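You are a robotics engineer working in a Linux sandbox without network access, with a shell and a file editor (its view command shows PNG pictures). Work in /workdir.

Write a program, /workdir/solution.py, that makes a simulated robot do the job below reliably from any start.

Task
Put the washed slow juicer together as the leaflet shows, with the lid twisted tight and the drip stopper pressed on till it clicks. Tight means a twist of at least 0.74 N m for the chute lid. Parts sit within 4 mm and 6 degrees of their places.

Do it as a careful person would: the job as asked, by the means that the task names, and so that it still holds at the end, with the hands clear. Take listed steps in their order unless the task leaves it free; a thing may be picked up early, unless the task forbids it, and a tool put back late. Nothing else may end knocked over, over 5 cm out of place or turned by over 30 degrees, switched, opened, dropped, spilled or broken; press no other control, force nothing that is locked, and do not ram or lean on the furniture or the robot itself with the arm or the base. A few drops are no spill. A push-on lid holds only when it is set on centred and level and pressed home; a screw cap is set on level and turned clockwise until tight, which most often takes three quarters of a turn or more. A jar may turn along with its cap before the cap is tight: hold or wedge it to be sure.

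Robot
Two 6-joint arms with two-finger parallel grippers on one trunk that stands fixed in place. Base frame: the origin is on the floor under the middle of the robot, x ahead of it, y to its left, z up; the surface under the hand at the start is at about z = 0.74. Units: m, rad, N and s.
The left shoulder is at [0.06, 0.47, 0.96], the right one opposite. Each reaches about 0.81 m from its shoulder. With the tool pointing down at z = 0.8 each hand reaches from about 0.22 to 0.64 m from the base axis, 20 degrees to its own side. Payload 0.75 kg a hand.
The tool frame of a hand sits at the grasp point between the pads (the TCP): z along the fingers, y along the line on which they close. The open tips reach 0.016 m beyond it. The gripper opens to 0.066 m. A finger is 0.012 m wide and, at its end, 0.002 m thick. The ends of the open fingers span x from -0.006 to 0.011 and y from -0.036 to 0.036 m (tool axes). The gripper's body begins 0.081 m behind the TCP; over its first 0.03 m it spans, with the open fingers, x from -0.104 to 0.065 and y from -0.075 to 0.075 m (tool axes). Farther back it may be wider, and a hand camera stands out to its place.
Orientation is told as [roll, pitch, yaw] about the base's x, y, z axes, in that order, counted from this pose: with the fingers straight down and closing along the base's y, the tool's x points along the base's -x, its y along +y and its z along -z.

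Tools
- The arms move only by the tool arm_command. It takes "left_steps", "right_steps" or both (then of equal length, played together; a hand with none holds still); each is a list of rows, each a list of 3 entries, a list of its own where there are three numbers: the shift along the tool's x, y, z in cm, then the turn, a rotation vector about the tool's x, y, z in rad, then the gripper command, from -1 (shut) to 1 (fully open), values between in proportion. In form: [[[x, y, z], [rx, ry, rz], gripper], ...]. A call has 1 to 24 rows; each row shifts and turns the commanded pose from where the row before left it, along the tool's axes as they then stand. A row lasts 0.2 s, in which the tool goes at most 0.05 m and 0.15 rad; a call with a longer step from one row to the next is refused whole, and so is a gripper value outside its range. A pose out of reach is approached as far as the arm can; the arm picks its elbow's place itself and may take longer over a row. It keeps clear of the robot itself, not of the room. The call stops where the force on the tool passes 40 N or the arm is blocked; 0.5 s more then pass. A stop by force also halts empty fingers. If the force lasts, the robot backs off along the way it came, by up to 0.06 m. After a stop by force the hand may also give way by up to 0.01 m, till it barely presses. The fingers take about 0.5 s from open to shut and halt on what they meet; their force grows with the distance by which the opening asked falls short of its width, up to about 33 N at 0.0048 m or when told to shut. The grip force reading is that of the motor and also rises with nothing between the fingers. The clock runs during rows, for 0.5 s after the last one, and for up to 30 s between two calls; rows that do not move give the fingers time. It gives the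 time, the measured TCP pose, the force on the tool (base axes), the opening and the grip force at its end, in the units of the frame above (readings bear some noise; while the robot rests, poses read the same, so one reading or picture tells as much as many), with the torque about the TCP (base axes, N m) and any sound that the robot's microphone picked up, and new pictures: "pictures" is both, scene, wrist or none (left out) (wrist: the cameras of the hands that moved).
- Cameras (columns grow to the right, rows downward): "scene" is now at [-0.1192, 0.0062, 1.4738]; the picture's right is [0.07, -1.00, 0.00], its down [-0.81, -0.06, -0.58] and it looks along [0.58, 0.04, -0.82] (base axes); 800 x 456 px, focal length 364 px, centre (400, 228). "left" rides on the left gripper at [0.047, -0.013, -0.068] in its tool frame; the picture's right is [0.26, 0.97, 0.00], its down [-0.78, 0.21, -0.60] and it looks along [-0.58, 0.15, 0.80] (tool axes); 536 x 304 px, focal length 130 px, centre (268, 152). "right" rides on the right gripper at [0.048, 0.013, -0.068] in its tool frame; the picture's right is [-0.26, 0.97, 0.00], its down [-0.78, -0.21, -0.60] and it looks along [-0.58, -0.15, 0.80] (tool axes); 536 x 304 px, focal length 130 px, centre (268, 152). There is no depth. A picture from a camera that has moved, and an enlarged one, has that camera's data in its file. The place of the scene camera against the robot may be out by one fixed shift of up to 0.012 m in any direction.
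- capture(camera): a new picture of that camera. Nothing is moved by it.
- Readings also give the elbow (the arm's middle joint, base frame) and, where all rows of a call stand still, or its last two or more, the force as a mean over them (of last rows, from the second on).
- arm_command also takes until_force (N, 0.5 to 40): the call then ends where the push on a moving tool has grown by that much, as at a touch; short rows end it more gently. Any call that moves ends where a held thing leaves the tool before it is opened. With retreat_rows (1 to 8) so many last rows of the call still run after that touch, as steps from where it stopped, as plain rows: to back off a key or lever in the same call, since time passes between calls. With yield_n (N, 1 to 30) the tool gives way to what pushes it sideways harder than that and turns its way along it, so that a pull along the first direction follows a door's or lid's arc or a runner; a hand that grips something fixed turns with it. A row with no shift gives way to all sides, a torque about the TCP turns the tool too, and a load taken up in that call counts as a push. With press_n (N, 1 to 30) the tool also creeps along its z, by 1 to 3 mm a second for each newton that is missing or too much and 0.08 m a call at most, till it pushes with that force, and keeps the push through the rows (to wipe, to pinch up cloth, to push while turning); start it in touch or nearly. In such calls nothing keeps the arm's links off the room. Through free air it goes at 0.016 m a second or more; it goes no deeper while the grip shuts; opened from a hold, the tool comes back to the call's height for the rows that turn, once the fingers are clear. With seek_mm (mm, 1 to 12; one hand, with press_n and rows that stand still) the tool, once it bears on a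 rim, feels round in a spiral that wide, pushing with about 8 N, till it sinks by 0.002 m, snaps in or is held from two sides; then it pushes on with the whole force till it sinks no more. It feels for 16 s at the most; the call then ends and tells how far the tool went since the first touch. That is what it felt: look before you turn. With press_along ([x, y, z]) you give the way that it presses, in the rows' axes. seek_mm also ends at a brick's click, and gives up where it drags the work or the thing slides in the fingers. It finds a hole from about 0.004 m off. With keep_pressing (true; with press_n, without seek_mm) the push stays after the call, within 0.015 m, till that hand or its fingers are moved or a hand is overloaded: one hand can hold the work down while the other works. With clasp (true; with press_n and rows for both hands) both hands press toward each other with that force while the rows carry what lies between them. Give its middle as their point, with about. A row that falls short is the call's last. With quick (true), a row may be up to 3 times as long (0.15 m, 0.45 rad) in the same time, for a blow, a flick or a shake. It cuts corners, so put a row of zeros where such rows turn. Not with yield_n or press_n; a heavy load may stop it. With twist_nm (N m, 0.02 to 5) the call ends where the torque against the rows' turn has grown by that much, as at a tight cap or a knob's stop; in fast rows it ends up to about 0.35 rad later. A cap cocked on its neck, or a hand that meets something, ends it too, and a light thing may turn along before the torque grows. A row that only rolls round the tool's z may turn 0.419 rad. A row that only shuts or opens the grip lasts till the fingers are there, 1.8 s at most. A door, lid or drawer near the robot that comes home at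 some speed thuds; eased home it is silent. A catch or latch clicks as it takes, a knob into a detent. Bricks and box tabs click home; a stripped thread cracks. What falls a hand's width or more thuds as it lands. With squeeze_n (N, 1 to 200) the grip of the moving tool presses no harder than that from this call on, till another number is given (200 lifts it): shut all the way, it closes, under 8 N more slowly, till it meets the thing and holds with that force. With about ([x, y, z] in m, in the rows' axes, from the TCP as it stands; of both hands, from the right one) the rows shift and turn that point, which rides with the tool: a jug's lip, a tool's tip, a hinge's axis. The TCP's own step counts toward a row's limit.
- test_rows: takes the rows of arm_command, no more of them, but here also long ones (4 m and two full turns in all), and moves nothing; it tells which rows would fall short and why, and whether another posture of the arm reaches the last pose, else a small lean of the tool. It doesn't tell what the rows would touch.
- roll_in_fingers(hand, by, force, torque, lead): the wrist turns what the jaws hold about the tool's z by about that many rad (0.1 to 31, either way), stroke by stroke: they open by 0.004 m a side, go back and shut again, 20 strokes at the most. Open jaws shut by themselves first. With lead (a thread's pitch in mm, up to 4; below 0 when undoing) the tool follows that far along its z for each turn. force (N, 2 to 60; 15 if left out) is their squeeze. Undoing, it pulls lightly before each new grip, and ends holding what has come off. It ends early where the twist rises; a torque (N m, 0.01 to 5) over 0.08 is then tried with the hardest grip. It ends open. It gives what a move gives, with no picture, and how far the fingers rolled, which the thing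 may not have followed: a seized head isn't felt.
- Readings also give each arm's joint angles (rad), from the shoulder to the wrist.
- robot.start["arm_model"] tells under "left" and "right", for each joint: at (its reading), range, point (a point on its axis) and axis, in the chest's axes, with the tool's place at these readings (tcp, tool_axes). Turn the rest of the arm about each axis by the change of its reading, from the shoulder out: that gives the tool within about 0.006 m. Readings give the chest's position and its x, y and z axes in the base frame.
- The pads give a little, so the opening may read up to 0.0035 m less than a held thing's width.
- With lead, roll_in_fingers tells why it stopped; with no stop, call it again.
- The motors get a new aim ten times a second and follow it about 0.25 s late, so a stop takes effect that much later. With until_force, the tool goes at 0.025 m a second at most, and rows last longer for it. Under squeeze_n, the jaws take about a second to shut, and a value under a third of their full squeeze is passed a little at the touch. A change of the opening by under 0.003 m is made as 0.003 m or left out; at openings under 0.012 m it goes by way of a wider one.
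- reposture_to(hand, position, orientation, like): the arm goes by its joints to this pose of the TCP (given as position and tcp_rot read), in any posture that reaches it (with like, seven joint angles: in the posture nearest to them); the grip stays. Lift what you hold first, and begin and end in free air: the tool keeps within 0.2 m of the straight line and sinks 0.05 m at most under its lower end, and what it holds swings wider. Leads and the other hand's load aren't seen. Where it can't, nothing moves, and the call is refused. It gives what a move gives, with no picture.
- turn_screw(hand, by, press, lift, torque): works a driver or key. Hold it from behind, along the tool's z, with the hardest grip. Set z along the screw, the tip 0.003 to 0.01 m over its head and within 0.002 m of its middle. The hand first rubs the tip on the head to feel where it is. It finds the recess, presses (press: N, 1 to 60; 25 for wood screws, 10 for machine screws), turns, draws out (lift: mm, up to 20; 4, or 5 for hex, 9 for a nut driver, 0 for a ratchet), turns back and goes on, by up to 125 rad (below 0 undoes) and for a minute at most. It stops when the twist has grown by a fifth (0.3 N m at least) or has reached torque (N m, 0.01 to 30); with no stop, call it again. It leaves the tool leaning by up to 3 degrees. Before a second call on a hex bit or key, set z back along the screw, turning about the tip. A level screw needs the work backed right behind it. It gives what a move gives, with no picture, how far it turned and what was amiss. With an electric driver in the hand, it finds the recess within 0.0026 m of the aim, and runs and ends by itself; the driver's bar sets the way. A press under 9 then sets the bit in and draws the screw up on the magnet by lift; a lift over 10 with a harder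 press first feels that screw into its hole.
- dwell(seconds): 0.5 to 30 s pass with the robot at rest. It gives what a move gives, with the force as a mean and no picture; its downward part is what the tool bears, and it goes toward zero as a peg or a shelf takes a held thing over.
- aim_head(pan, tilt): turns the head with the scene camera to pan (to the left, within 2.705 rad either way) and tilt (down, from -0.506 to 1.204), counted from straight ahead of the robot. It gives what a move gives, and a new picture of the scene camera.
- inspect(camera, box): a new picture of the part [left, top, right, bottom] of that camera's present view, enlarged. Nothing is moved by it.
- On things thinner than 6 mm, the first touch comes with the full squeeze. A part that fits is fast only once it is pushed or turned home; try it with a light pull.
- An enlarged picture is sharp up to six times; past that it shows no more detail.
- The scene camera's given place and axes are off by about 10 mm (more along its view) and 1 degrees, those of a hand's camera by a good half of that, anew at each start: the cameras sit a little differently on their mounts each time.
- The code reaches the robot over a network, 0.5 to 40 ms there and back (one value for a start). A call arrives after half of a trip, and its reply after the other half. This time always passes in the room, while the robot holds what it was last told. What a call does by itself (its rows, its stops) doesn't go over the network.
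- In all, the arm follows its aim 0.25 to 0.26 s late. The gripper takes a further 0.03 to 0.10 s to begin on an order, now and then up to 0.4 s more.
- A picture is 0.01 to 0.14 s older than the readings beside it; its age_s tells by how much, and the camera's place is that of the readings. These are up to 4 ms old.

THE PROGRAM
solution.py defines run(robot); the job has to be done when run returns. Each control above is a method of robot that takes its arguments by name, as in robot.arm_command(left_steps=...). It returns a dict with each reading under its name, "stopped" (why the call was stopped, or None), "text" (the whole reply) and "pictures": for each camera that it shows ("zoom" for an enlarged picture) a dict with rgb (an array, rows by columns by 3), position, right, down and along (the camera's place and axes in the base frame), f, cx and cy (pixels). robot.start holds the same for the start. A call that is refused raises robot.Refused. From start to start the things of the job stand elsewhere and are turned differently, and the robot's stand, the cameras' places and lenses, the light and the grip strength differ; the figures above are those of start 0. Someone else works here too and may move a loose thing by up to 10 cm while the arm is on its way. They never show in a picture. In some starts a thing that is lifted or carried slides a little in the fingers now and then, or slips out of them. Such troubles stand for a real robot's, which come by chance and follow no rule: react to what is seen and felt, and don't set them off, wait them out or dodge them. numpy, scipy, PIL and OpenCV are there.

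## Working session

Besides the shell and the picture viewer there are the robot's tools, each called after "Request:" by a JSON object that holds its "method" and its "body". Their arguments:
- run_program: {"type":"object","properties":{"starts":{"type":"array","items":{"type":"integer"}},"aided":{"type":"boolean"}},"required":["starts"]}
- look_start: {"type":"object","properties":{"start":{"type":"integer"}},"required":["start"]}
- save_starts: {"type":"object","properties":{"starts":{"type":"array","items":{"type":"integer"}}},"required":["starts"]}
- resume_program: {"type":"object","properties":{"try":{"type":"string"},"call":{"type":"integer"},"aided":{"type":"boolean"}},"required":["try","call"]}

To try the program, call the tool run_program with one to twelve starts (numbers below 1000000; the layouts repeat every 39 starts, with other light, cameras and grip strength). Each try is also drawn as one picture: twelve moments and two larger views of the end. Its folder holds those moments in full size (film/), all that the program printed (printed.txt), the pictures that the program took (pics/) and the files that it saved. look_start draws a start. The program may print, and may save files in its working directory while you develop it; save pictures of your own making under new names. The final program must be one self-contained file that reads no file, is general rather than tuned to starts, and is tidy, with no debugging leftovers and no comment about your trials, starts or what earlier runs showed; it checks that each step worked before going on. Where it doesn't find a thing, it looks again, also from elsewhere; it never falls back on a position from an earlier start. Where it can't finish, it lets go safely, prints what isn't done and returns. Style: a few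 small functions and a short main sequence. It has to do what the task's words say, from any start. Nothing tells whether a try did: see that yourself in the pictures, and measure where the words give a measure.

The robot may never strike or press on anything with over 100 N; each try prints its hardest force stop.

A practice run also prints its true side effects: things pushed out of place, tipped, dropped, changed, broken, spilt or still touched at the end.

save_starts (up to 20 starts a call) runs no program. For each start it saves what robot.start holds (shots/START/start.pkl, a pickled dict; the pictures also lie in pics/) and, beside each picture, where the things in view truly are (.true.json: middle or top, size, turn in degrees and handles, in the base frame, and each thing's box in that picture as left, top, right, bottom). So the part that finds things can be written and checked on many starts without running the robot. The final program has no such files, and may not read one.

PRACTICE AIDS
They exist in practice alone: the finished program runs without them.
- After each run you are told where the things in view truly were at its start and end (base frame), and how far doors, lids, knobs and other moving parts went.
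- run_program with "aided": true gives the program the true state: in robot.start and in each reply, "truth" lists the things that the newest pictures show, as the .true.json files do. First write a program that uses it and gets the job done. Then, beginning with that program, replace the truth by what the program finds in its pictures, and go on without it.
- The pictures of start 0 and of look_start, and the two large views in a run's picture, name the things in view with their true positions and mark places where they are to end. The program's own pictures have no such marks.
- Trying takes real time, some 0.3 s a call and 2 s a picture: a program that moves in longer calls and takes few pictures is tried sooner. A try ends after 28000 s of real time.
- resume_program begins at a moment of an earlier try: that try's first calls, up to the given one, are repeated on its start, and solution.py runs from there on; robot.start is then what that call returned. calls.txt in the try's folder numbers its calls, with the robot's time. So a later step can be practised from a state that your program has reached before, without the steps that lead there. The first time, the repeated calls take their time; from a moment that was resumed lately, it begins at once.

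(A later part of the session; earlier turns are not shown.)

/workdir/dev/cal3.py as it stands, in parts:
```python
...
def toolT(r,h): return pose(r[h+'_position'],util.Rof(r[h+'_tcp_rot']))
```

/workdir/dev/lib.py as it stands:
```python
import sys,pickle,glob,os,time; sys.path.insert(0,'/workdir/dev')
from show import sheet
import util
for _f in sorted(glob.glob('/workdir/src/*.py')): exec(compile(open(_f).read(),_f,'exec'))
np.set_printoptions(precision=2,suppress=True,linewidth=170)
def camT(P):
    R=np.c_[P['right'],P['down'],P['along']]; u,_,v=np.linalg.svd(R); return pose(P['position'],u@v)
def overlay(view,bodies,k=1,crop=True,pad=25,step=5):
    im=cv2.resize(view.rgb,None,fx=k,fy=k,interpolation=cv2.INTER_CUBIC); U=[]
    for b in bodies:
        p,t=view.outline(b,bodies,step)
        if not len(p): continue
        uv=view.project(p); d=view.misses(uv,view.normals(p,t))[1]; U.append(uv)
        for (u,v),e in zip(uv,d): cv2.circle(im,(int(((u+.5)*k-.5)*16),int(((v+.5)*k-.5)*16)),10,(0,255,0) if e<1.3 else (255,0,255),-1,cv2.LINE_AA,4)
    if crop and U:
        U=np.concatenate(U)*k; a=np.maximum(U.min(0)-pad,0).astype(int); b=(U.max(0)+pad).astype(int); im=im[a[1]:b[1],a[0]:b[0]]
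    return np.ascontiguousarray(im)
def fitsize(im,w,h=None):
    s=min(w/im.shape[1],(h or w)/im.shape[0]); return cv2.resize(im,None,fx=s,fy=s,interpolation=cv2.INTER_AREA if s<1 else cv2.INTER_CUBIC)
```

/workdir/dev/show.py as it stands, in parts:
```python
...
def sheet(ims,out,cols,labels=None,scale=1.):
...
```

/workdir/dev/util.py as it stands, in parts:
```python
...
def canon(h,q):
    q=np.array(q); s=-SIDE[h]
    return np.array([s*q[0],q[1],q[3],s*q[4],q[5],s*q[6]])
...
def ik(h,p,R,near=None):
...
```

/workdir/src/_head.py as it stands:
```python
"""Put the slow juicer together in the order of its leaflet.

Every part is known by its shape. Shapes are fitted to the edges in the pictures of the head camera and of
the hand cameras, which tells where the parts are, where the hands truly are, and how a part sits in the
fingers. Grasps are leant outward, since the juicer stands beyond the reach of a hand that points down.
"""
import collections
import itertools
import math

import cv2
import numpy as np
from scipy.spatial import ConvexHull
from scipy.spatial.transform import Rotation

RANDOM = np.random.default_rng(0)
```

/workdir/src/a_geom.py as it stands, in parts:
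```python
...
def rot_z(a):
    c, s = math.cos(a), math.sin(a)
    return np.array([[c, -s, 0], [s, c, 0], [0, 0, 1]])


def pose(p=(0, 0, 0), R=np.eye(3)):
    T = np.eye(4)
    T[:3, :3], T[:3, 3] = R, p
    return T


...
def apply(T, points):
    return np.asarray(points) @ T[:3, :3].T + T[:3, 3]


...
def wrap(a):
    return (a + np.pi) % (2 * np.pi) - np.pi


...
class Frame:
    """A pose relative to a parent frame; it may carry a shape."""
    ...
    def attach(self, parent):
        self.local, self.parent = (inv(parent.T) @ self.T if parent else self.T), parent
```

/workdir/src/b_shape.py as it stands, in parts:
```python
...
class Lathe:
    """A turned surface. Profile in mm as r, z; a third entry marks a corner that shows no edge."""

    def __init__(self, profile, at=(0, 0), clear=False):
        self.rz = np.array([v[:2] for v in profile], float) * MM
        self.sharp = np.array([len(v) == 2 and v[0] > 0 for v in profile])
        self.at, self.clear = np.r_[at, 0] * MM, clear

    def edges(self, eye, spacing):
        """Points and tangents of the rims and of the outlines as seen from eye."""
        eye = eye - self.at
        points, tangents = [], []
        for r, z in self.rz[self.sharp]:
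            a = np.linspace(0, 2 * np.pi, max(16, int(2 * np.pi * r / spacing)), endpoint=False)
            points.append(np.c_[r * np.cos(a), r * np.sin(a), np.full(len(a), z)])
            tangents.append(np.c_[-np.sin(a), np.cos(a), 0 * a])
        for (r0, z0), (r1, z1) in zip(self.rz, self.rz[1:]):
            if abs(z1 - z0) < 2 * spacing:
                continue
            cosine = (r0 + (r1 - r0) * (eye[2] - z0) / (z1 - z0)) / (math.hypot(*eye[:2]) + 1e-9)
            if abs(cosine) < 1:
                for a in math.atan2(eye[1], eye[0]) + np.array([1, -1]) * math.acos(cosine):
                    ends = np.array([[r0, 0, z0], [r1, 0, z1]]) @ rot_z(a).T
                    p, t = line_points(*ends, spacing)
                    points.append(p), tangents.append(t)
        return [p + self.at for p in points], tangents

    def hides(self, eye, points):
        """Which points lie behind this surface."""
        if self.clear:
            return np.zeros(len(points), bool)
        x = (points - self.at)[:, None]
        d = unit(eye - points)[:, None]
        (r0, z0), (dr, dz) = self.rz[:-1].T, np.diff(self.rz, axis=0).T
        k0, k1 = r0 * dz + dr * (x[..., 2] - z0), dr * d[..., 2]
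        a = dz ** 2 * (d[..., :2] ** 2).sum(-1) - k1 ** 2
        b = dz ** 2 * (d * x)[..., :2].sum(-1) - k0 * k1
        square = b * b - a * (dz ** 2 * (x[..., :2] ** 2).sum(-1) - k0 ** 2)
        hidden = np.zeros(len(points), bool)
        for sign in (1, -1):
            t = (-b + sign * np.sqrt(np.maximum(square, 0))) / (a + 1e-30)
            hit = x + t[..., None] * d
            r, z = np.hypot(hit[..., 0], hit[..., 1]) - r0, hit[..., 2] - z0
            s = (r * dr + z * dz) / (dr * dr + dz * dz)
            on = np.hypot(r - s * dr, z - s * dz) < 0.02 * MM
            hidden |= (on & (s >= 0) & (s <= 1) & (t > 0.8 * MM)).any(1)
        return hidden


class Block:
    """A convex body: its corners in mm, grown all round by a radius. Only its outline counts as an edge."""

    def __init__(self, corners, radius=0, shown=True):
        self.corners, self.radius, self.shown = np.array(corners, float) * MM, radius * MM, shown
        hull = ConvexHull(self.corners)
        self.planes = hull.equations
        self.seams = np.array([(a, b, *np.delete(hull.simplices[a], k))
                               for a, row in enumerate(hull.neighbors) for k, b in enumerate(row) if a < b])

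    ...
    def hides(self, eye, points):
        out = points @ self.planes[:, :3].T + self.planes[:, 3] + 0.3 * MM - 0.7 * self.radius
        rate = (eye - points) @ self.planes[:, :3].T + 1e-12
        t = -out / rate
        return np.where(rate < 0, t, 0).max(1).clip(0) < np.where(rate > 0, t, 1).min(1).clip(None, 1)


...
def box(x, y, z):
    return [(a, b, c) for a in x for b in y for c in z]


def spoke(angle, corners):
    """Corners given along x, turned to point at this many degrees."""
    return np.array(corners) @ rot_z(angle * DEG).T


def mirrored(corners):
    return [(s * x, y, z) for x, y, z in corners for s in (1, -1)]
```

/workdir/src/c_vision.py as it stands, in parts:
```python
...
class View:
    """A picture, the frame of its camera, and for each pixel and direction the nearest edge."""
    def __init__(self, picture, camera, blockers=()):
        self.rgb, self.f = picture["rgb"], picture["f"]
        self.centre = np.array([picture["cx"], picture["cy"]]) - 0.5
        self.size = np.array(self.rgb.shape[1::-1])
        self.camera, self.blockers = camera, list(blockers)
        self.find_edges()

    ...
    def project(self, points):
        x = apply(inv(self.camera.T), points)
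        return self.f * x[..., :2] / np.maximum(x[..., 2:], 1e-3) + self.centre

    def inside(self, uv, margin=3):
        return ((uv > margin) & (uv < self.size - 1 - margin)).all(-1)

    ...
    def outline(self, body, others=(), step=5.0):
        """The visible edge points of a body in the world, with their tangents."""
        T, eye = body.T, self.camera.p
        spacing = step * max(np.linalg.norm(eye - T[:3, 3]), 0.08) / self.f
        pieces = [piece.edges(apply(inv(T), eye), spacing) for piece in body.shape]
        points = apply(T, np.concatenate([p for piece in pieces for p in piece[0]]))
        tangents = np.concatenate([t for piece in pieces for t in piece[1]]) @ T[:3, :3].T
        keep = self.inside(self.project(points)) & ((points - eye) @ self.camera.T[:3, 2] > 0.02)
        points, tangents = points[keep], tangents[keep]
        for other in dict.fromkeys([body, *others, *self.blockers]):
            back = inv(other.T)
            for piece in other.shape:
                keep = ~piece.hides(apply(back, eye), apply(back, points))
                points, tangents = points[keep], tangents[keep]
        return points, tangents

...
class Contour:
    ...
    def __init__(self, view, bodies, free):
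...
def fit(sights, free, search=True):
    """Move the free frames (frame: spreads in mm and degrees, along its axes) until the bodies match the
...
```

View /workdir/view/b.png

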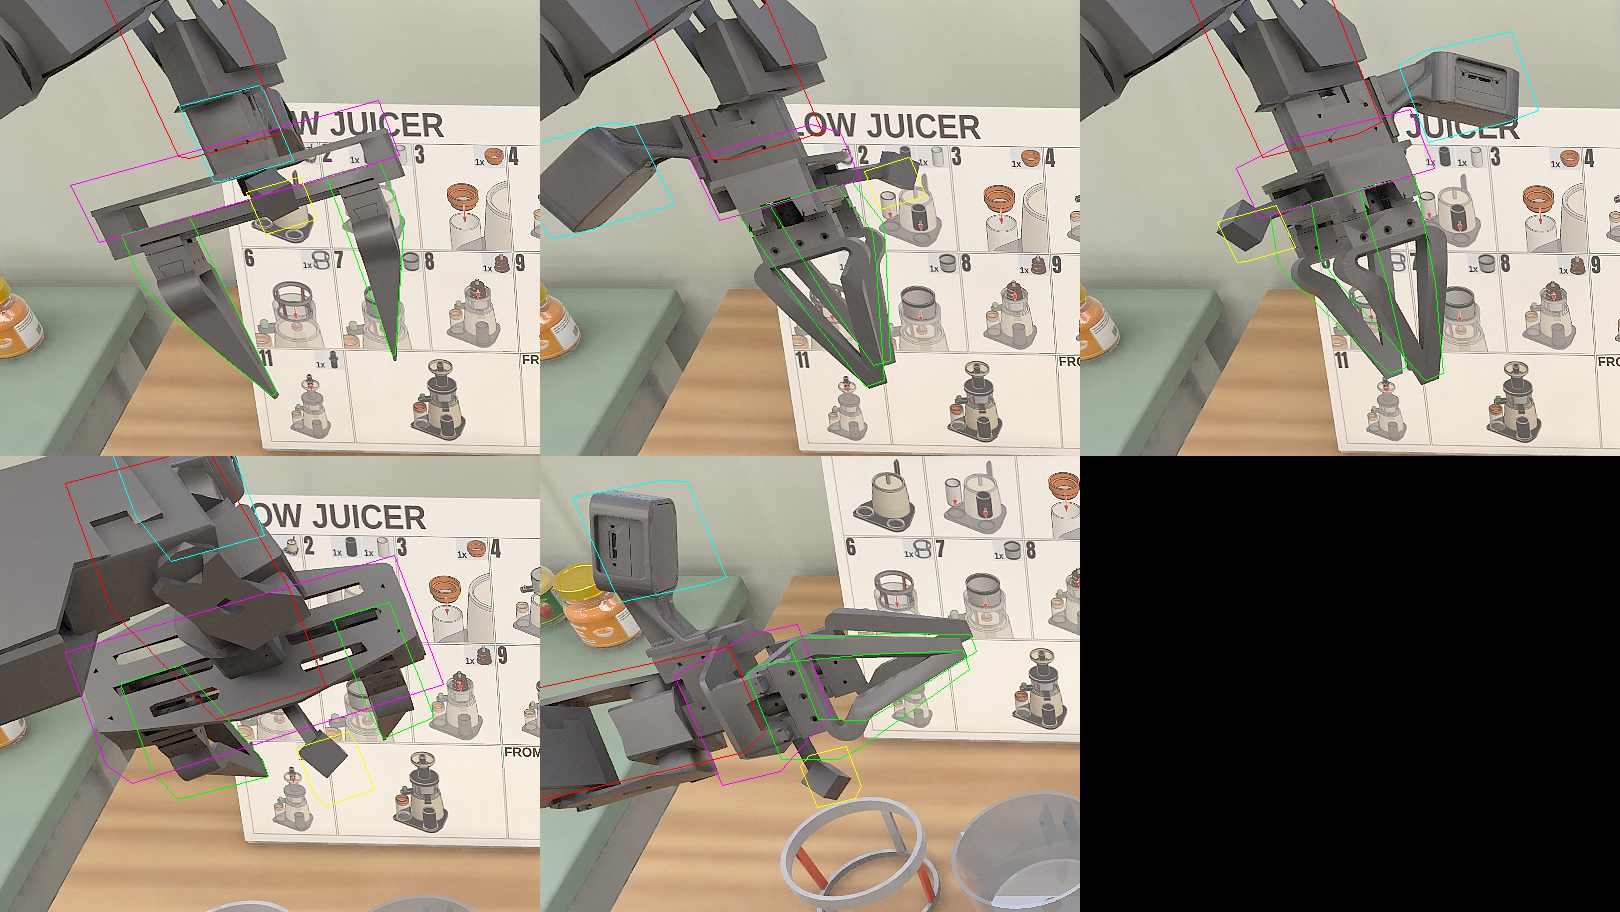

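```bash
cd /workdir; cat > src/d_parts.py <<'EOF'
# ---------------------------------------------------------------- the juicer and the robot, in mm

JUICE, PULP = np.array([-70, -87.2]), np.array([70, -87.2])  # seats of the cups on the base
PEG = spoke(-129, (95, 0, 0))[:2]  # takes the stopper, on the drum's juice spout

SHAPES = {
    "base": [
        Lathe([(72, 12, 0), (72.2, 50, 0), (63.6, 121.5), (63.1, 127.3), (56.9, 127.3), (54.7, 120.3),
               (6.5, 120.3), (6.5, 155, 0), (4.1, 158), (0, 158)]),
        Block(mirrored([(x, y, z) for z in (2.5, 9.7) for x, y in
                        ((93, -123), (104, -119), (107.3, -107), (107.3, -49.6), (70.5, 54.5), (40, 77))]), 2.5),
        Block(mirrored([(x, y, z) for y in (64.2, 77.3) for x, z in ((6.8, 30), (6.8, 172), (2.9, 182))])),
        *(Lathe([(34, 12.2), (34, 18.2), (31.4, 18.2), (32.5, 12.2)], at) for at in (JUICE, PULP))],
    "drum": [
        Lathe([(8.4, 0, 0), (54.1, 0), (60.1, 78.3), (56.7, 78.3), (50.6, 4.2), (8.4, 4.2)], clear=True),
        Block(spoke(-129, box((56, 109), (-8.7, 8.7), (10.2, 18.5))), 2.5),
        Block(spoke(-51, box((56, 109), (-12.3, 12.3), (10.2, 20))), 2.5),
        Lathe([(5.6, 21), (5.6, 31, 0), (4.7, 32.7), (0, 32.7)], PEG),
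        Block(box((-12, 12), (58, 76), (12, 58)), shown=False, clear=True)],
    "pot": [Lathe([(0, 0), (29, 0), (29, 83.6), (26, 83.6), (26, 4, 0), (0, 4)])],
    "beaker": [Lathe([(0, 0), (29, 0), (29, 84.5), (26, 84.5), (26, 3.8), (0, 3.8)], clear=True)],
    "sieve": [Lathe([(0, 0), (21, 0), (23.4, 3, 0), (23.4, 14, 0), (28.9, 14), (28.9, 26), (25.9, 26), (25.9, 17),
                     (20.9, 17), (20.8, 3.7), (0, 3.7)])],
    "seal": [Lathe([(7.6, 1.5), (9.5, 0, 0), (15, 0), (15, 8.8), (14.1, 10), (7.6, 10), (7.6, 1.5, 0)])],
    "stopper": [Lathe([(0, 0), (11, 0), (10.9, 16), (9.5, 18, 0), (0, 18)])],
    "cage": [Lathe([(50, 54), (54, 54), (54, 66), (50, 66), (50, 54, 0)]),
             Lathe([(45.3, 0), (49, 0), (49, 6), (45.3, 6), (45.3, 0, 0)]),
             Lathe([(47.2, 6, 0), (52, 54, 0)], clear=True, shown=False)],
    "basket": [Lathe([(19.8, 0), (43, 0), (44.2, 9.3), (47.9, 55.6), (48.8, 67.4), (45.4, 67.4), (44.6, 55.6),
                      (41, 9.3), (40.3, 3.5), (19.8, 3.5), (19.8, 0, 0)])],
    "auger": [Lathe([(0, 52), (29.7, 52), (8.9, 52), (8.9, 73.8), (6.9, 76), (0, 76)]),
              Lathe([(0, 0), (30, 0), (36, 10), (28, 49), (0, 49)], clear=True, shown=False)],
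    "lid": [Lathe([(22.2, 12, 0), (61.5, 12, 0), (61.5, 0, 0), (64.8, 0), (64.8, 14.8), (25.4, 16), (25.5, 75),
                   (22.2, 75), (22.2, 12, 0)])],
    "hopper": [Lathe([(17.1, 0), (20, 0, 0), (21, 14, 0), (28, 14, 0), (52, 34), (52, 46), (48.8, 46), (48.8, 35.5),
                      (28, 16, 0), (17.1, 15), (17.1, 0, 0)])],
    "pusher": [Lathe([(0, 0), (14.8, 0), (14.8, 50, 0), (24, 50), (24, 54), (12.9, 54), (14.9, 87.8), (12, 92),
                      (0, 92)])],
}

FINGER_TIP = [(x, y, 16) for x in (-1, 8.9) for y in (0, 1.7)] + [(x, y, -30) for x in (-17.5, 18) for y in (4.5, 22)]
FINGER_ROOT = [(x, y, z) for x, z, ys in ((-17, -29, (5, 21)), (17.5, -29, (5, 21)), (32, -45, (7, 29)),
                                          (33, -56, (7, 32)), (27, -82, (7, 34)), (-27, -82, (7, 34)),
                                          (-28, -60, (7, 32))) for y in ys]


def finger_shape(side):
    return [Block(np.array(FINGER_TIP) * [1, side, 1]), Block(np.array(FINGER_ROOT) * [1, side, 1], shown=False)]


def hand_shape(side):
    """Rail, wrist and the housing on the back of the hand, then the small camera."""
    return [Block(box(*spans), shown=False) for spans in (
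        ((-32, 32), (-75, 75), (-110, -81)), ((-27, 27), (-27, 27), (-220, -110)),
        ((-110, -27), (-23, 23), (-145, -95)), ((38, 65), (-27 * side, -2 * side), (-88, -64)))]
EOF
python3 - <<'EOF'
s=open('/workdir/src/b_shape.py').read()
s=s.replace("def __init__(self, profile, at=(0, 0), clear=False):","def __init__(self, profile, at=(0, 0), shown=True, clear=False):").replace("self.at, self.clear = np.r_[at, 0] * MM, clear","self.at, self.shown, self.clear = np.r_[at, 0] * MM, shown, clear")
s=s.replace("        eye = eye - self.at\n        points, tangents = [], []\n","        eye = eye - self.at\n        points, tangents = [], []\n        if not self.shown:\n            return points, tangents\n")
s=s.replace("radius=0, shown=True):","radius=0, shown=True, clear=False):").replace("""        self.corners, self.radius, self.shown = np.array(corners, float) * MM, radius * MM, shown
""","""        self.corners, self.radius = np.array(corners, float) * MM, radius * MM
        self.shown, self.clear = shown, clear
""").replace("""    def hides(self, eye, points):
        out =""","""    def hides(self, eye, points):
        if self.clear:
            return np.zeros(len(points), bool)
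        out =""")
open('/workdir/src/b_shape.py','w').write(s)
s=open('/workdir/src/c_vision.py').read()
s=s.replace("""        points = apply(T, np.concatenate([p for piece in pieces for p in piece[0]]))
        tangents = np.concatenate([t for piece in pieces for t in piece[1]]) @ T[:3, :3].T
""","""        points, tangents = (np.concatenate([np.zeros((0, 3))] + [p for piece in pieces for p in piece[k]])
                            for k in (0, 1))
        points, tangents = apply(T, points), tangents @ T[:3, :3].T
""")
open('/workdir/src/c_vision.py','w').write(s)
EOF
cd dev; cat > an3.py <<'EOF'
from cal3 import *
OFF=dict(drum=(-.002,.0112,0),base=(0,.023,0))
def world(truth):
    W={}
    for k,t in truth.items():
        n=k.split()[-1]
        if n in SHAPES and k!='lid': W[n]=Frame(pose(np.r_[t['centre'][:2],.74],rot_z(t['yaw']*DEG))@pose(OFF.get(n,(0,0,0))),shape=SHAPES[n])
    return W
if __name__=='__main__':
  out=[]
  for st in (0,9,13):
    L=pickle.load(open(f'/workdir/runs/006_start{st}/log.pkl','rb'))
    for h in ('left','right'):
        hand=Frame(); fs=[Frame(parent=hand,shape=finger_shape(s)) for s in (1,-1)]
        def setup(l):
            hand.local=toolT(l['r'],h)
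            for f,s in zip(fs,(1,-1)): f.local=pose([0,s*l['r'][h+'_grip_width']/2,0])
        l=[l for l in L if l['tag']=='finger' and l['cam']==h and l['f']>140][0]; setup(l); m=Frame(camT(l)); m.attach(hand)
        fit([(View(l,m),fs)],{m:(5,5,5,.5,.5,.5)})
        for i,l in enumerate(L):
            if l['cam']==h and l['f']<140:
                setup(l); T0=hand.local; W=world(l['truth']); v=View(l,m,fs)
                B=[b for b in W.values() if np.linalg.norm(b.p-m.p)<.45 and v.inside(v.project(b.p+[0,0,.03]))]
                if len(B)<2: continue
                sh=fit([(v,B)],{hand:(10,10,10,3,3,3)}); q=util.canon(h,l['r'][h+'_joint angles']); qr=util.ik(h,T0[:3,3],T0[:3,:3],q); qt=util.ik(h,hand.p,hand.local[:3,:3],q)
                g=np.sort(list(sh.values()))[::-1]
                if len(g)>1 and g[1]>.6 and qt is not None:
                    out.append((st,h,qr,T0,hand.local))
                    if st==0: print(st,h[0],i,'q',qr,'dq deg',wrap(qt-qr)/DEG,'dp',(hand.p-T0[:3,3])*1e3)
  pickle.dump(out,open('err.pkl','wb'))
EOF
export OMP_NUM_THREADS=1 OPENBLAS_NUM_THREADS=1; time python3 an3.py
```

```text
0 l 16 q [-1.01  0.47  1.35  0.46  0.88 -0.88] dq deg [-0.14 -0.22  0.55  0.63 -0.44 -0.29] dp [-0.59  0.32 -0.19]
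0 l 18 q [-0.69  0.47  1.37 -0.48  0.87  0.89] dq deg [-0.21 -0.58  0.99 -0.29 -0.84  0.54] dp [-2.56 -0.34  0.61]
0 l 20 q [-0.5   0.5   1.52 -0.01  1.01  0.01] dq deg [ 0.23  0.61 -0.87 -0.43  0.59  0.72] dp [ 2.03 -0.33 -0.99]
0 l 22 q [-0.71  0.28  2.06  0.88  0.5  -1.44] dq deg [-0.19  0.65 -0.95 -0.05  0.99  0.31] dp [ 2.55 -1.16 -0.32]
0 l 24 q [-0.28  0.26  2.08 -0.93  0.5   1.48] dq deg [ 0.4   0.65 -0.54 -1.13  0.91  2.1 ] dp [ 1.61 -0.77 -1.14]
0 l 26 q [-0.97  0.16  2.06  0.    0.8  -0.  ] dq deg [ 0.07  0.12 -0.2  -0.36  0.02  0.68] dp [ 0.21 -1.14  0.11]
0 l 28 q [-1.3  -0.02  2.5   1.12  0.48 -1.81] dq deg [-0.    0.2  -0.67 -0.68  0.49  1.06] dp [ 1.48 -2.17  1.51]
0 l 30 q [-1.   -0.09  2.6   0.88  0.05 -0.94] dq deg [ 0.23  0.09 -0.29 -1.41 -0.03  1.74] dp [ 1.83 -0.92  0.91]
0 l 32 q [-0.02 -0.17  2.5   0.03  0.71 -0.44] dq deg [-0.78  0.19 -0.12  1.11  0.05 -1.51] dp [ 0.48 -0.86 -0.27]
0 l 34 q [-0.71 -0.17  2.66  0.83  0.85 -2.24] dq deg [-0.43  0.34 -0.34  0.08  0.57 -0.41] dp [ 0.65 -1.    0.67]
0 l 36 q [-0.02 -0.61  2.99  0.04  0.16 -0.08] dq deg [ -2.89   0.14   0.04  15.25   0.3  -16.96] dp [-0.13 -1.29 -0.32]
0 l 38 q [-0.61 -0.69  2.68  0.09  1.09 -1.19] dq deg [-2.01  0.1   0.51  1.14 -0.53 -2.32] dp [-1.17 -1.02 -2.35]
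0 l 40 q [-0.61 -0.69  2.69  0.09  1.09 -1.2 ] dq deg [-1.94  0.15  0.62  1.19 -0.77 -2.17] dp [-0.89 -0.86 -2.95]
0 l 42 q [ 0.5  -0.78  2.83 -0.48  1.18  0.87] dq deg [-0.61 -1.44  0.16  0.33  0.65 -1.  ] dp [-2.13 -1.64  1.36]
0 l 44 q [-0.8   0.68  1.06 -0.49  1.44 -0.  ] dq deg [-0.13 -0.14  0.3   0.11 -0.24  0.56] dp [-0.95 -0.22 -0.46]
0 l 46 q [-1.01  0.26  1.65 -0.08  0.83 -0.82] dq deg [ 0.12 -0.11  0.14 -0.26 -0.13  0.74] dp [0.18 0.4  0.3 ]
0 l 48 q [-0.68  0.29  1.86 -1.06  0.87  1.1 ] dq deg [ 0.    0.    0.17 -0.84  0.15  1.22] dp [-1.   -0.91  0.77]
0 l 50 q [-0.83  0.3   1.62 -0.51  1.26  0.09] dq deg [-0.08  0.16 -0.27 -0.03  0.2   0.49] dp [-0.28 -0.89  0.22]
0 l 52 q [-1.11 -0.04  2.   -0.03  0.75 -0.92] dq deg [ 0.28  0.09 -0.11 -0.56  0.06  1.11] dp [ 0.77 -0.09  0.04]
0 l 54 q [-0.67  0.01  2.22 -1.15  0.84  1.24] dq deg [ 0.25  0.36 -0.55 -0.1   0.97  0.49] dp [ 0.54 -1.09  1.65]
0 l 56 q [-0.27 -0.26  1.95 -0.14  1.14 -0.37] dq deg [-1.24  0.31 -0.48  1.33  0.22 -1.5 ] dp [ 0.08 -3.32  0.39]
0 l 58 q [-0.27 -0.27  1.95 -0.14  1.15 -0.37] dq deg [-1.55  0.32 -0.45  1.65  0.17 -1.91] dp [-0.19 -4.09  0.14]
0 l 60 q [-0.27 -0.26  1.95 -0.14  1.15 -0.37] dq deg [-1.24  0.46 -0.62  1.38  0.32 -1.56] dp [ 0.56 -3.35  0.28]
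0 r 67 q [ 0.7   0.5   1.29  0.46  0.89 -0.87] dq deg [ 1.13 -1.34  2.44 -1.45 -3.67 -2.05] dp [-3.28  3.03  0.57]
0 r 69 q [ 1.02  0.5   1.31 -0.46  0.89  0.86] dq deg [ 1.39 -0.38  1.16 -2.99 -2.11 -0.32] dp [-5.67  8.44  2.41]
0 r 71 q [ 0.4  -0.05  2.36  0.01  0.72  0.  ] dq deg [ 1.01 -1.04  1.28 -1.37 -2.25 -1.52] dp [-0.25  2.09  0.73]
0 r 73 q [-0.1  -0.24  2.75  1.12  0.57 -1.95] dq deg [ 0.28 -1.45  1.29 -1.9  -1.71 -1.69] dp [-6.28 -4.42 -2.77]
0 r 75 q [ 0.34 -0.38  2.86  0.79  0.07 -0.84] dq deg [ 1.57 -1.29  1.52 -7.46 -2.93  4.85] dp [-2.34 -1.98  1.24]
0 r 77 q [ 0.63  0.22  1.98  0.05  0.84 -0.43] dq deg [ 1.09 -0.89  1.56 -1.51 -2.94 -1.4 ] dp [-0.97  3.34 -0.07]
0 r 79 q [ 0.24  0.15  2.24  0.9   0.78 -1.97] dq deg [ 0.7  -1.05  1.73 -0.56 -2.57 -2.81] dp [-4.2  -2.94 -3.43]
0 r 81 q [ 0.64 -0.05  2.54  0.6   0.04 -0.62] dq deg [ 1.19 -0.57  1.08  2.22 -2.65 -5.26] dp [-1.44  1.16  2.19]
0 r 83 q [ 0.83 -0.09  2.4   0.08  0.74 -0.72] dq deg [ 1.61 -0.66  0.92 -1.61 -2.28 -0.69] dp [-1.31  4.01 -0.06]
0 r 85 q [ 0.25  0.    2.47  0.76  0.95 -2.3 ] dq deg [ 0.99 -0.69  1.19 -0.69 -2.23 -1.9 ] dp [-3.29 -1.56 -4.38]
0 r 87 q [ 0.69 -0.45  2.91  1.08  0.2  -1.33] dq deg [  2.42  -1.74   0.33 -12.09  -2.04  10.66] dp [-0.77 -1.5   2.47]
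0 r 89 q [ 0.5   0.79  0.99  0.05  1.25 -0.39] dq deg [ 0.59 -1.18  2.18 -1.15 -2.98 -2.27] dp [0.85 2.74 0.8 ]
0 r 91 q [ 0.25  0.62  1.49  0.73  0.9  -1.54] dq deg [ 0.54 -1.34  2.45 -0.38 -3.18 -3.41] dp [-2.27 -1.11 -1.21]
0 r 93 q [ 0.56  0.42  1.83 -0.31  0.32  0.46] dq deg [ 0.72 -1.    2.03 -3.01 -3.35 -0.71] dp [-4.47  6.01  3.68]
0 r 95 q [ 0.25  0.43  1.65  0.07  0.96 -0.51] dq deg [ 0.59 -1.07  1.86 -1.19 -2.96 -2.44] dp [0.31 1.14 0.4 ]
0 r 97 q [-0.07  0.36  1.92  0.82  0.86 -1.85] dq deg [ 0.61 -1.46  1.99 -1.16 -2.6  -2.2 ] dp [-4.85 -1.71 -1.28]
0 r 99 q [ 0.28  0.15  2.28 -0.16  0.12  0.22] dq deg [ 0.67 -1.06  1.48 -1.16 -2.5  -2.29] dp [-2.73  5.37  4.5 ]
0 r 101 q [ 0.73  0.72  1.13  0.04  1.19 -0.38] dq deg [ 1.02 -0.92  1.73 -1.68 -2.83 -1.57] dp [-1.02  5.09  0.56]
0 r 105 q [ 0.8   0.37  1.92 -0.41  0.28  0.55] dq deg [ 1.18 -0.78  1.56 -5.08 -2.7   1.91] dp [-7.    7.47  3.63]
real	0m50.843s
user	0m47.743s
sys	0m3.594s
```

```bash
cd /workdir; ls; ls src dev view runs; wc -l src/* dev/*.py
```

```text
dev
pics
runs
shots
solution.py
src
start0
view
dev:
__pycache__
an1.py
an2.py
an3.py
cal.py
cal2.py
cal3.py
calf.py
dims_auger.pkl
dims_base.pkl
dims_basket.pkl
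dims_drum.pkl
dims_lid.pkl
dims_pot.pkl
dims_pusher.pkl
err.pkl
lib.py
models0.py
mont.py
o1.txt
rect.py
show.py
util.py

runs:
002_start1
003_start0
004_start0
005_start0
005_start1
006_start0
006_start13
006_start9

src:
_head.py
a_geom.py
b_shape.py
c_vision.py
d_parts.py

view:
a.png
b.png
   16 src/_head.py
   87 src/a_geom.py
  100 src/b_shape.py
  157 src/c_vision.py
   55 src/d_parts.py
   19 dev/an1.py
   32 dev/an2.py
   30 dev/an3.py
   71 dev/cal.py
   61 dev/cal2.py
   35 dev/cal3.py
   24 dev/calf.py
   19 dev/lib.py
   25 dev/models0.py
   16 dev/mont.py
    7 dev/rect.py
   11 dev/show.py
   72 dev/util.py
  837 total
```

```bash
cd /workdir; cat src/_head.py src/a_geom.py src/b_shape.py
```

```text
"""Put the slow juicer together in the order of its leaflet.

Every part is known by its shape. Shapes are fitted to the edges in the pictures of the head camera and of
the hand cameras, which tells where the parts are, where the hands truly are, and how a part sits in the
fingers. Grasps are leant outward, since the juicer stands beyond the reach of a hand that points down.
"""
import collections
import itertools
import math

import cv2
import numpy as np
from scipy.spatial import ConvexHull
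from scipy.spatial.transform import Rotation

RANDOM = np.random.default_rng(0)
# ---------------------------------------------------------------- geometry

MM = 1e-3
DEG = np.pi / 180
UP = np.array([0.0, 0.0, 1.0])
TABLE = 0.74


def turn(vector):
    return cv2.Rodrigues(np.asarray(vector, float))[0]


def turn_vector(R):
    return Rotation.from_matrix(R).as_rotvec()


def rot_y(a):
    c, s = math.cos(a), math.sin(a)
    return np.array([[c, 0, s], [0, 1, 0], [-s, 0, c]])


def rot_z(a):
    c, s = math.cos(a), math.sin(a)
    return np.array([[c, -s, 0], [s, c, 0], [0, 0, 1]])


def pose(p=(0, 0, 0), R=np.eye(3)):
    T = np.eye(4)
    T[:3, :3], T[:3, 3] = R, p
    return T


def inv(T):
    return pose(-T[:3, :3].T @ T[:3, 3], T[:3, :3].T)


def apply(T, points):
    return np.asarray(points) @ T[:3, :3].T + T[:3, 3]


def twist(d):
    return pose(d[:3], turn(d[3:]))


def untwist(T):
    return np.r_[T[:3, 3], turn_vector(T[:3, :3])]


def shifted(T, by):
    return pose(by) @ T


def unit(v):
    return v / (np.linalg.norm(v, axis=-1, keepdims=True) + 1e-12)


def wrap(a):
    return (a + np.pi) % (2 * np.pi) - np.pi


def yaw_of(T):
    return math.atan2(T[1, 0] - T[0, 1], T[0, 0] + T[1, 1])


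def lean_of(T):
    return math.acos(np.clip(T[2, 2], -1, 1))


class Frame:
    """A pose relative to a parent frame; it may carry a shape."""

    def __init__(self, local=np.eye(4), parent=None, shape=None):
        self.local, self.parent, self.shape = local.copy(), parent, shape

    @property
    def T(self):
        return self.parent.T @ self.local if self.parent else self.local

    @property
    def p(self):
        return self.T[:3, 3]

    def chain(self):
        return [self] + (self.parent.chain() if self.parent else [])

    def attach(self, parent):
        self.local, self.parent = (inv(parent.T) @ self.T if parent else self.T), parent
# ---------------------------------------------------------------- shapes

class Lathe:
    """A turned surface. Profile in mm as r, z; a third entry marks a corner that shows no edge."""

    def __init__(self, profile, at=(0, 0), shown=True, clear=False):
        self.rz = np.array([v[:2] for v in profile], float) * MM
        self.sharp = np.array([len(v) == 2 and v[0] > 0 for v in profile])
        self.at, self.shown, self.clear = np.r_[at, 0] * MM, shown, clear

    def edges(self, eye, spacing):
        """Points and tangents of the rims and of the outlines as seen from eye."""
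        eye = eye - self.at
        points, tangents = [], []
        if not self.shown:
            return points, tangents
        for r, z in self.rz[self.sharp]:
            a = np.linspace(0, 2 * np.pi, max(16, int(2 * np.pi * r / spacing)), endpoint=False)
            points.append(np.c_[r * np.cos(a), r * np.sin(a), np.full(len(a), z)])
            tangents.append(np.c_[-np.sin(a), np.cos(a), 0 * a])
        for (r0, z0), (r1, z1) in zip(self.rz, self.rz[1:]):
            if abs(z1 - z0) < 2 * spacing:
                continue
            cosine = (r0 + (r1 - r0) * (eye[2] - z0) / (z1 - z0)) / (math.hypot(*eye[:2]) + 1e-9)
            if abs(cosine) < 1:
                for a in math.atan2(eye[1], eye[0]) + np.array([1, -1]) * math.acos(cosine):
                    ends = np.array([[r0, 0, z0], [r1, 0, z1]]) @ rot_z(a).T
                    p, t = line_points(*ends, spacing)
                    points.append(p), tangents.append(t)
        return [p + self.at for p in points], tangents

    def hides(self, eye, points):
        """Which points lie behind this surface."""
        if self.clear:
            return np.zeros(len(points), bool)
        x = (points - self.at)[:, None]
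        d = unit(eye - points)[:, None]
        (r0, z0), (dr, dz) = self.rz[:-1].T, np.diff(self.rz, axis=0).T
        k0, k1 = r0 * dz + dr * (x[..., 2] - z0), dr * d[..., 2]
        a = dz ** 2 * (d[..., :2] ** 2).sum(-1) - k1 ** 2
        b = dz ** 2 * (d * x)[..., :2].sum(-1) - k0 * k1
        square = b * b - a * (dz ** 2 * (x[..., :2] ** 2).sum(-1) - k0 ** 2)
        hidden = np.zeros(len(points), bool)
        for sign in (1, -1):
            t = (-b + sign * np.sqrt(np.maximum(square, 0))) / (a + 1e-30)
            hit = x + t[..., None] * d
            r, z = np.hypot(hit[..., 0], hit[..., 1]) - r0, hit[..., 2] - z0
            s = (r * dr + z * dz) / (dr * dr + dz * dz)
            on = np.hypot(r - s * dr, z - s * dz) < 0.02 * MM
            hidden |= (on & (s >= 0) & (s <= 1) & (t > 0.8 * MM)).any(1)
        return hidden


class Block:
    """A convex body: its corners in mm, grown all round by a radius. Only its outline counts as an edge."""

    def __init__(self, corners, radius=0, shown=True, clear=False):
        self.corners, self.radius = np.array(corners, float) * MM, radius * MM
        self.shown, self.clear = shown, clear
        hull = ConvexHull(self.corners)
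        self.planes = hull.equations
        self.seams = np.array([(a, b, *np.delete(hull.simplices[a], k))
                               for a, row in enumerate(hull.neighbors) for k, b in enumerate(row) if a < b])

    def edges(self, eye, spacing):
        facing = self.planes @ np.r_[eye, 1] > 0
        points, tangents = [], []
        for a, b, i, j in self.seams if self.shown else ():
            if facing[a] != facing[b] and np.linalg.norm(self.corners[i] - self.corners[j]) > spacing:
                p, t = line_points(self.corners[i], self.corners[j], spacing)
                out = unit(np.cross(t[0], p[0] - eye))
                points.append(p + out * self.radius * np.sign(out @ (p[0] - self.corners.mean(0))))
                tangents.append(t)
        return points, tangents

    def hides(self, eye, points):
        if self.clear:
            return np.zeros(len(points), bool)
        out = points @ self.planes[:, :3].T + self.planes[:, 3] + 0.3 * MM - 0.7 * self.radius
        rate = (eye - points) @ self.planes[:, :3].T + 1e-12
        t = -out / rate
        return np.where(rate < 0, t, 0).max(1).clip(0) < np.where(rate > 0, t, 1).min(1).clip(None, 1)


def line_points(a, b, spacing):
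    n = max(2, int(np.linalg.norm(b - a) / spacing))
    return a + np.outer((np.arange(n) + 0.5) / n, b - a), np.tile(unit(b - a), (n, 1))


def box(x, y, z):
    return [(a, b, c) for a in x for b in y for c in z]


def spoke(angle, corners):
    """Corners given along x, turned to point at this many degrees."""
    return np.array(corners) @ rot_z(angle * DEG).T


def mirrored(corners):
    return [(s * x, y, z) for x, y, z in corners for s in (1, -1)]
```

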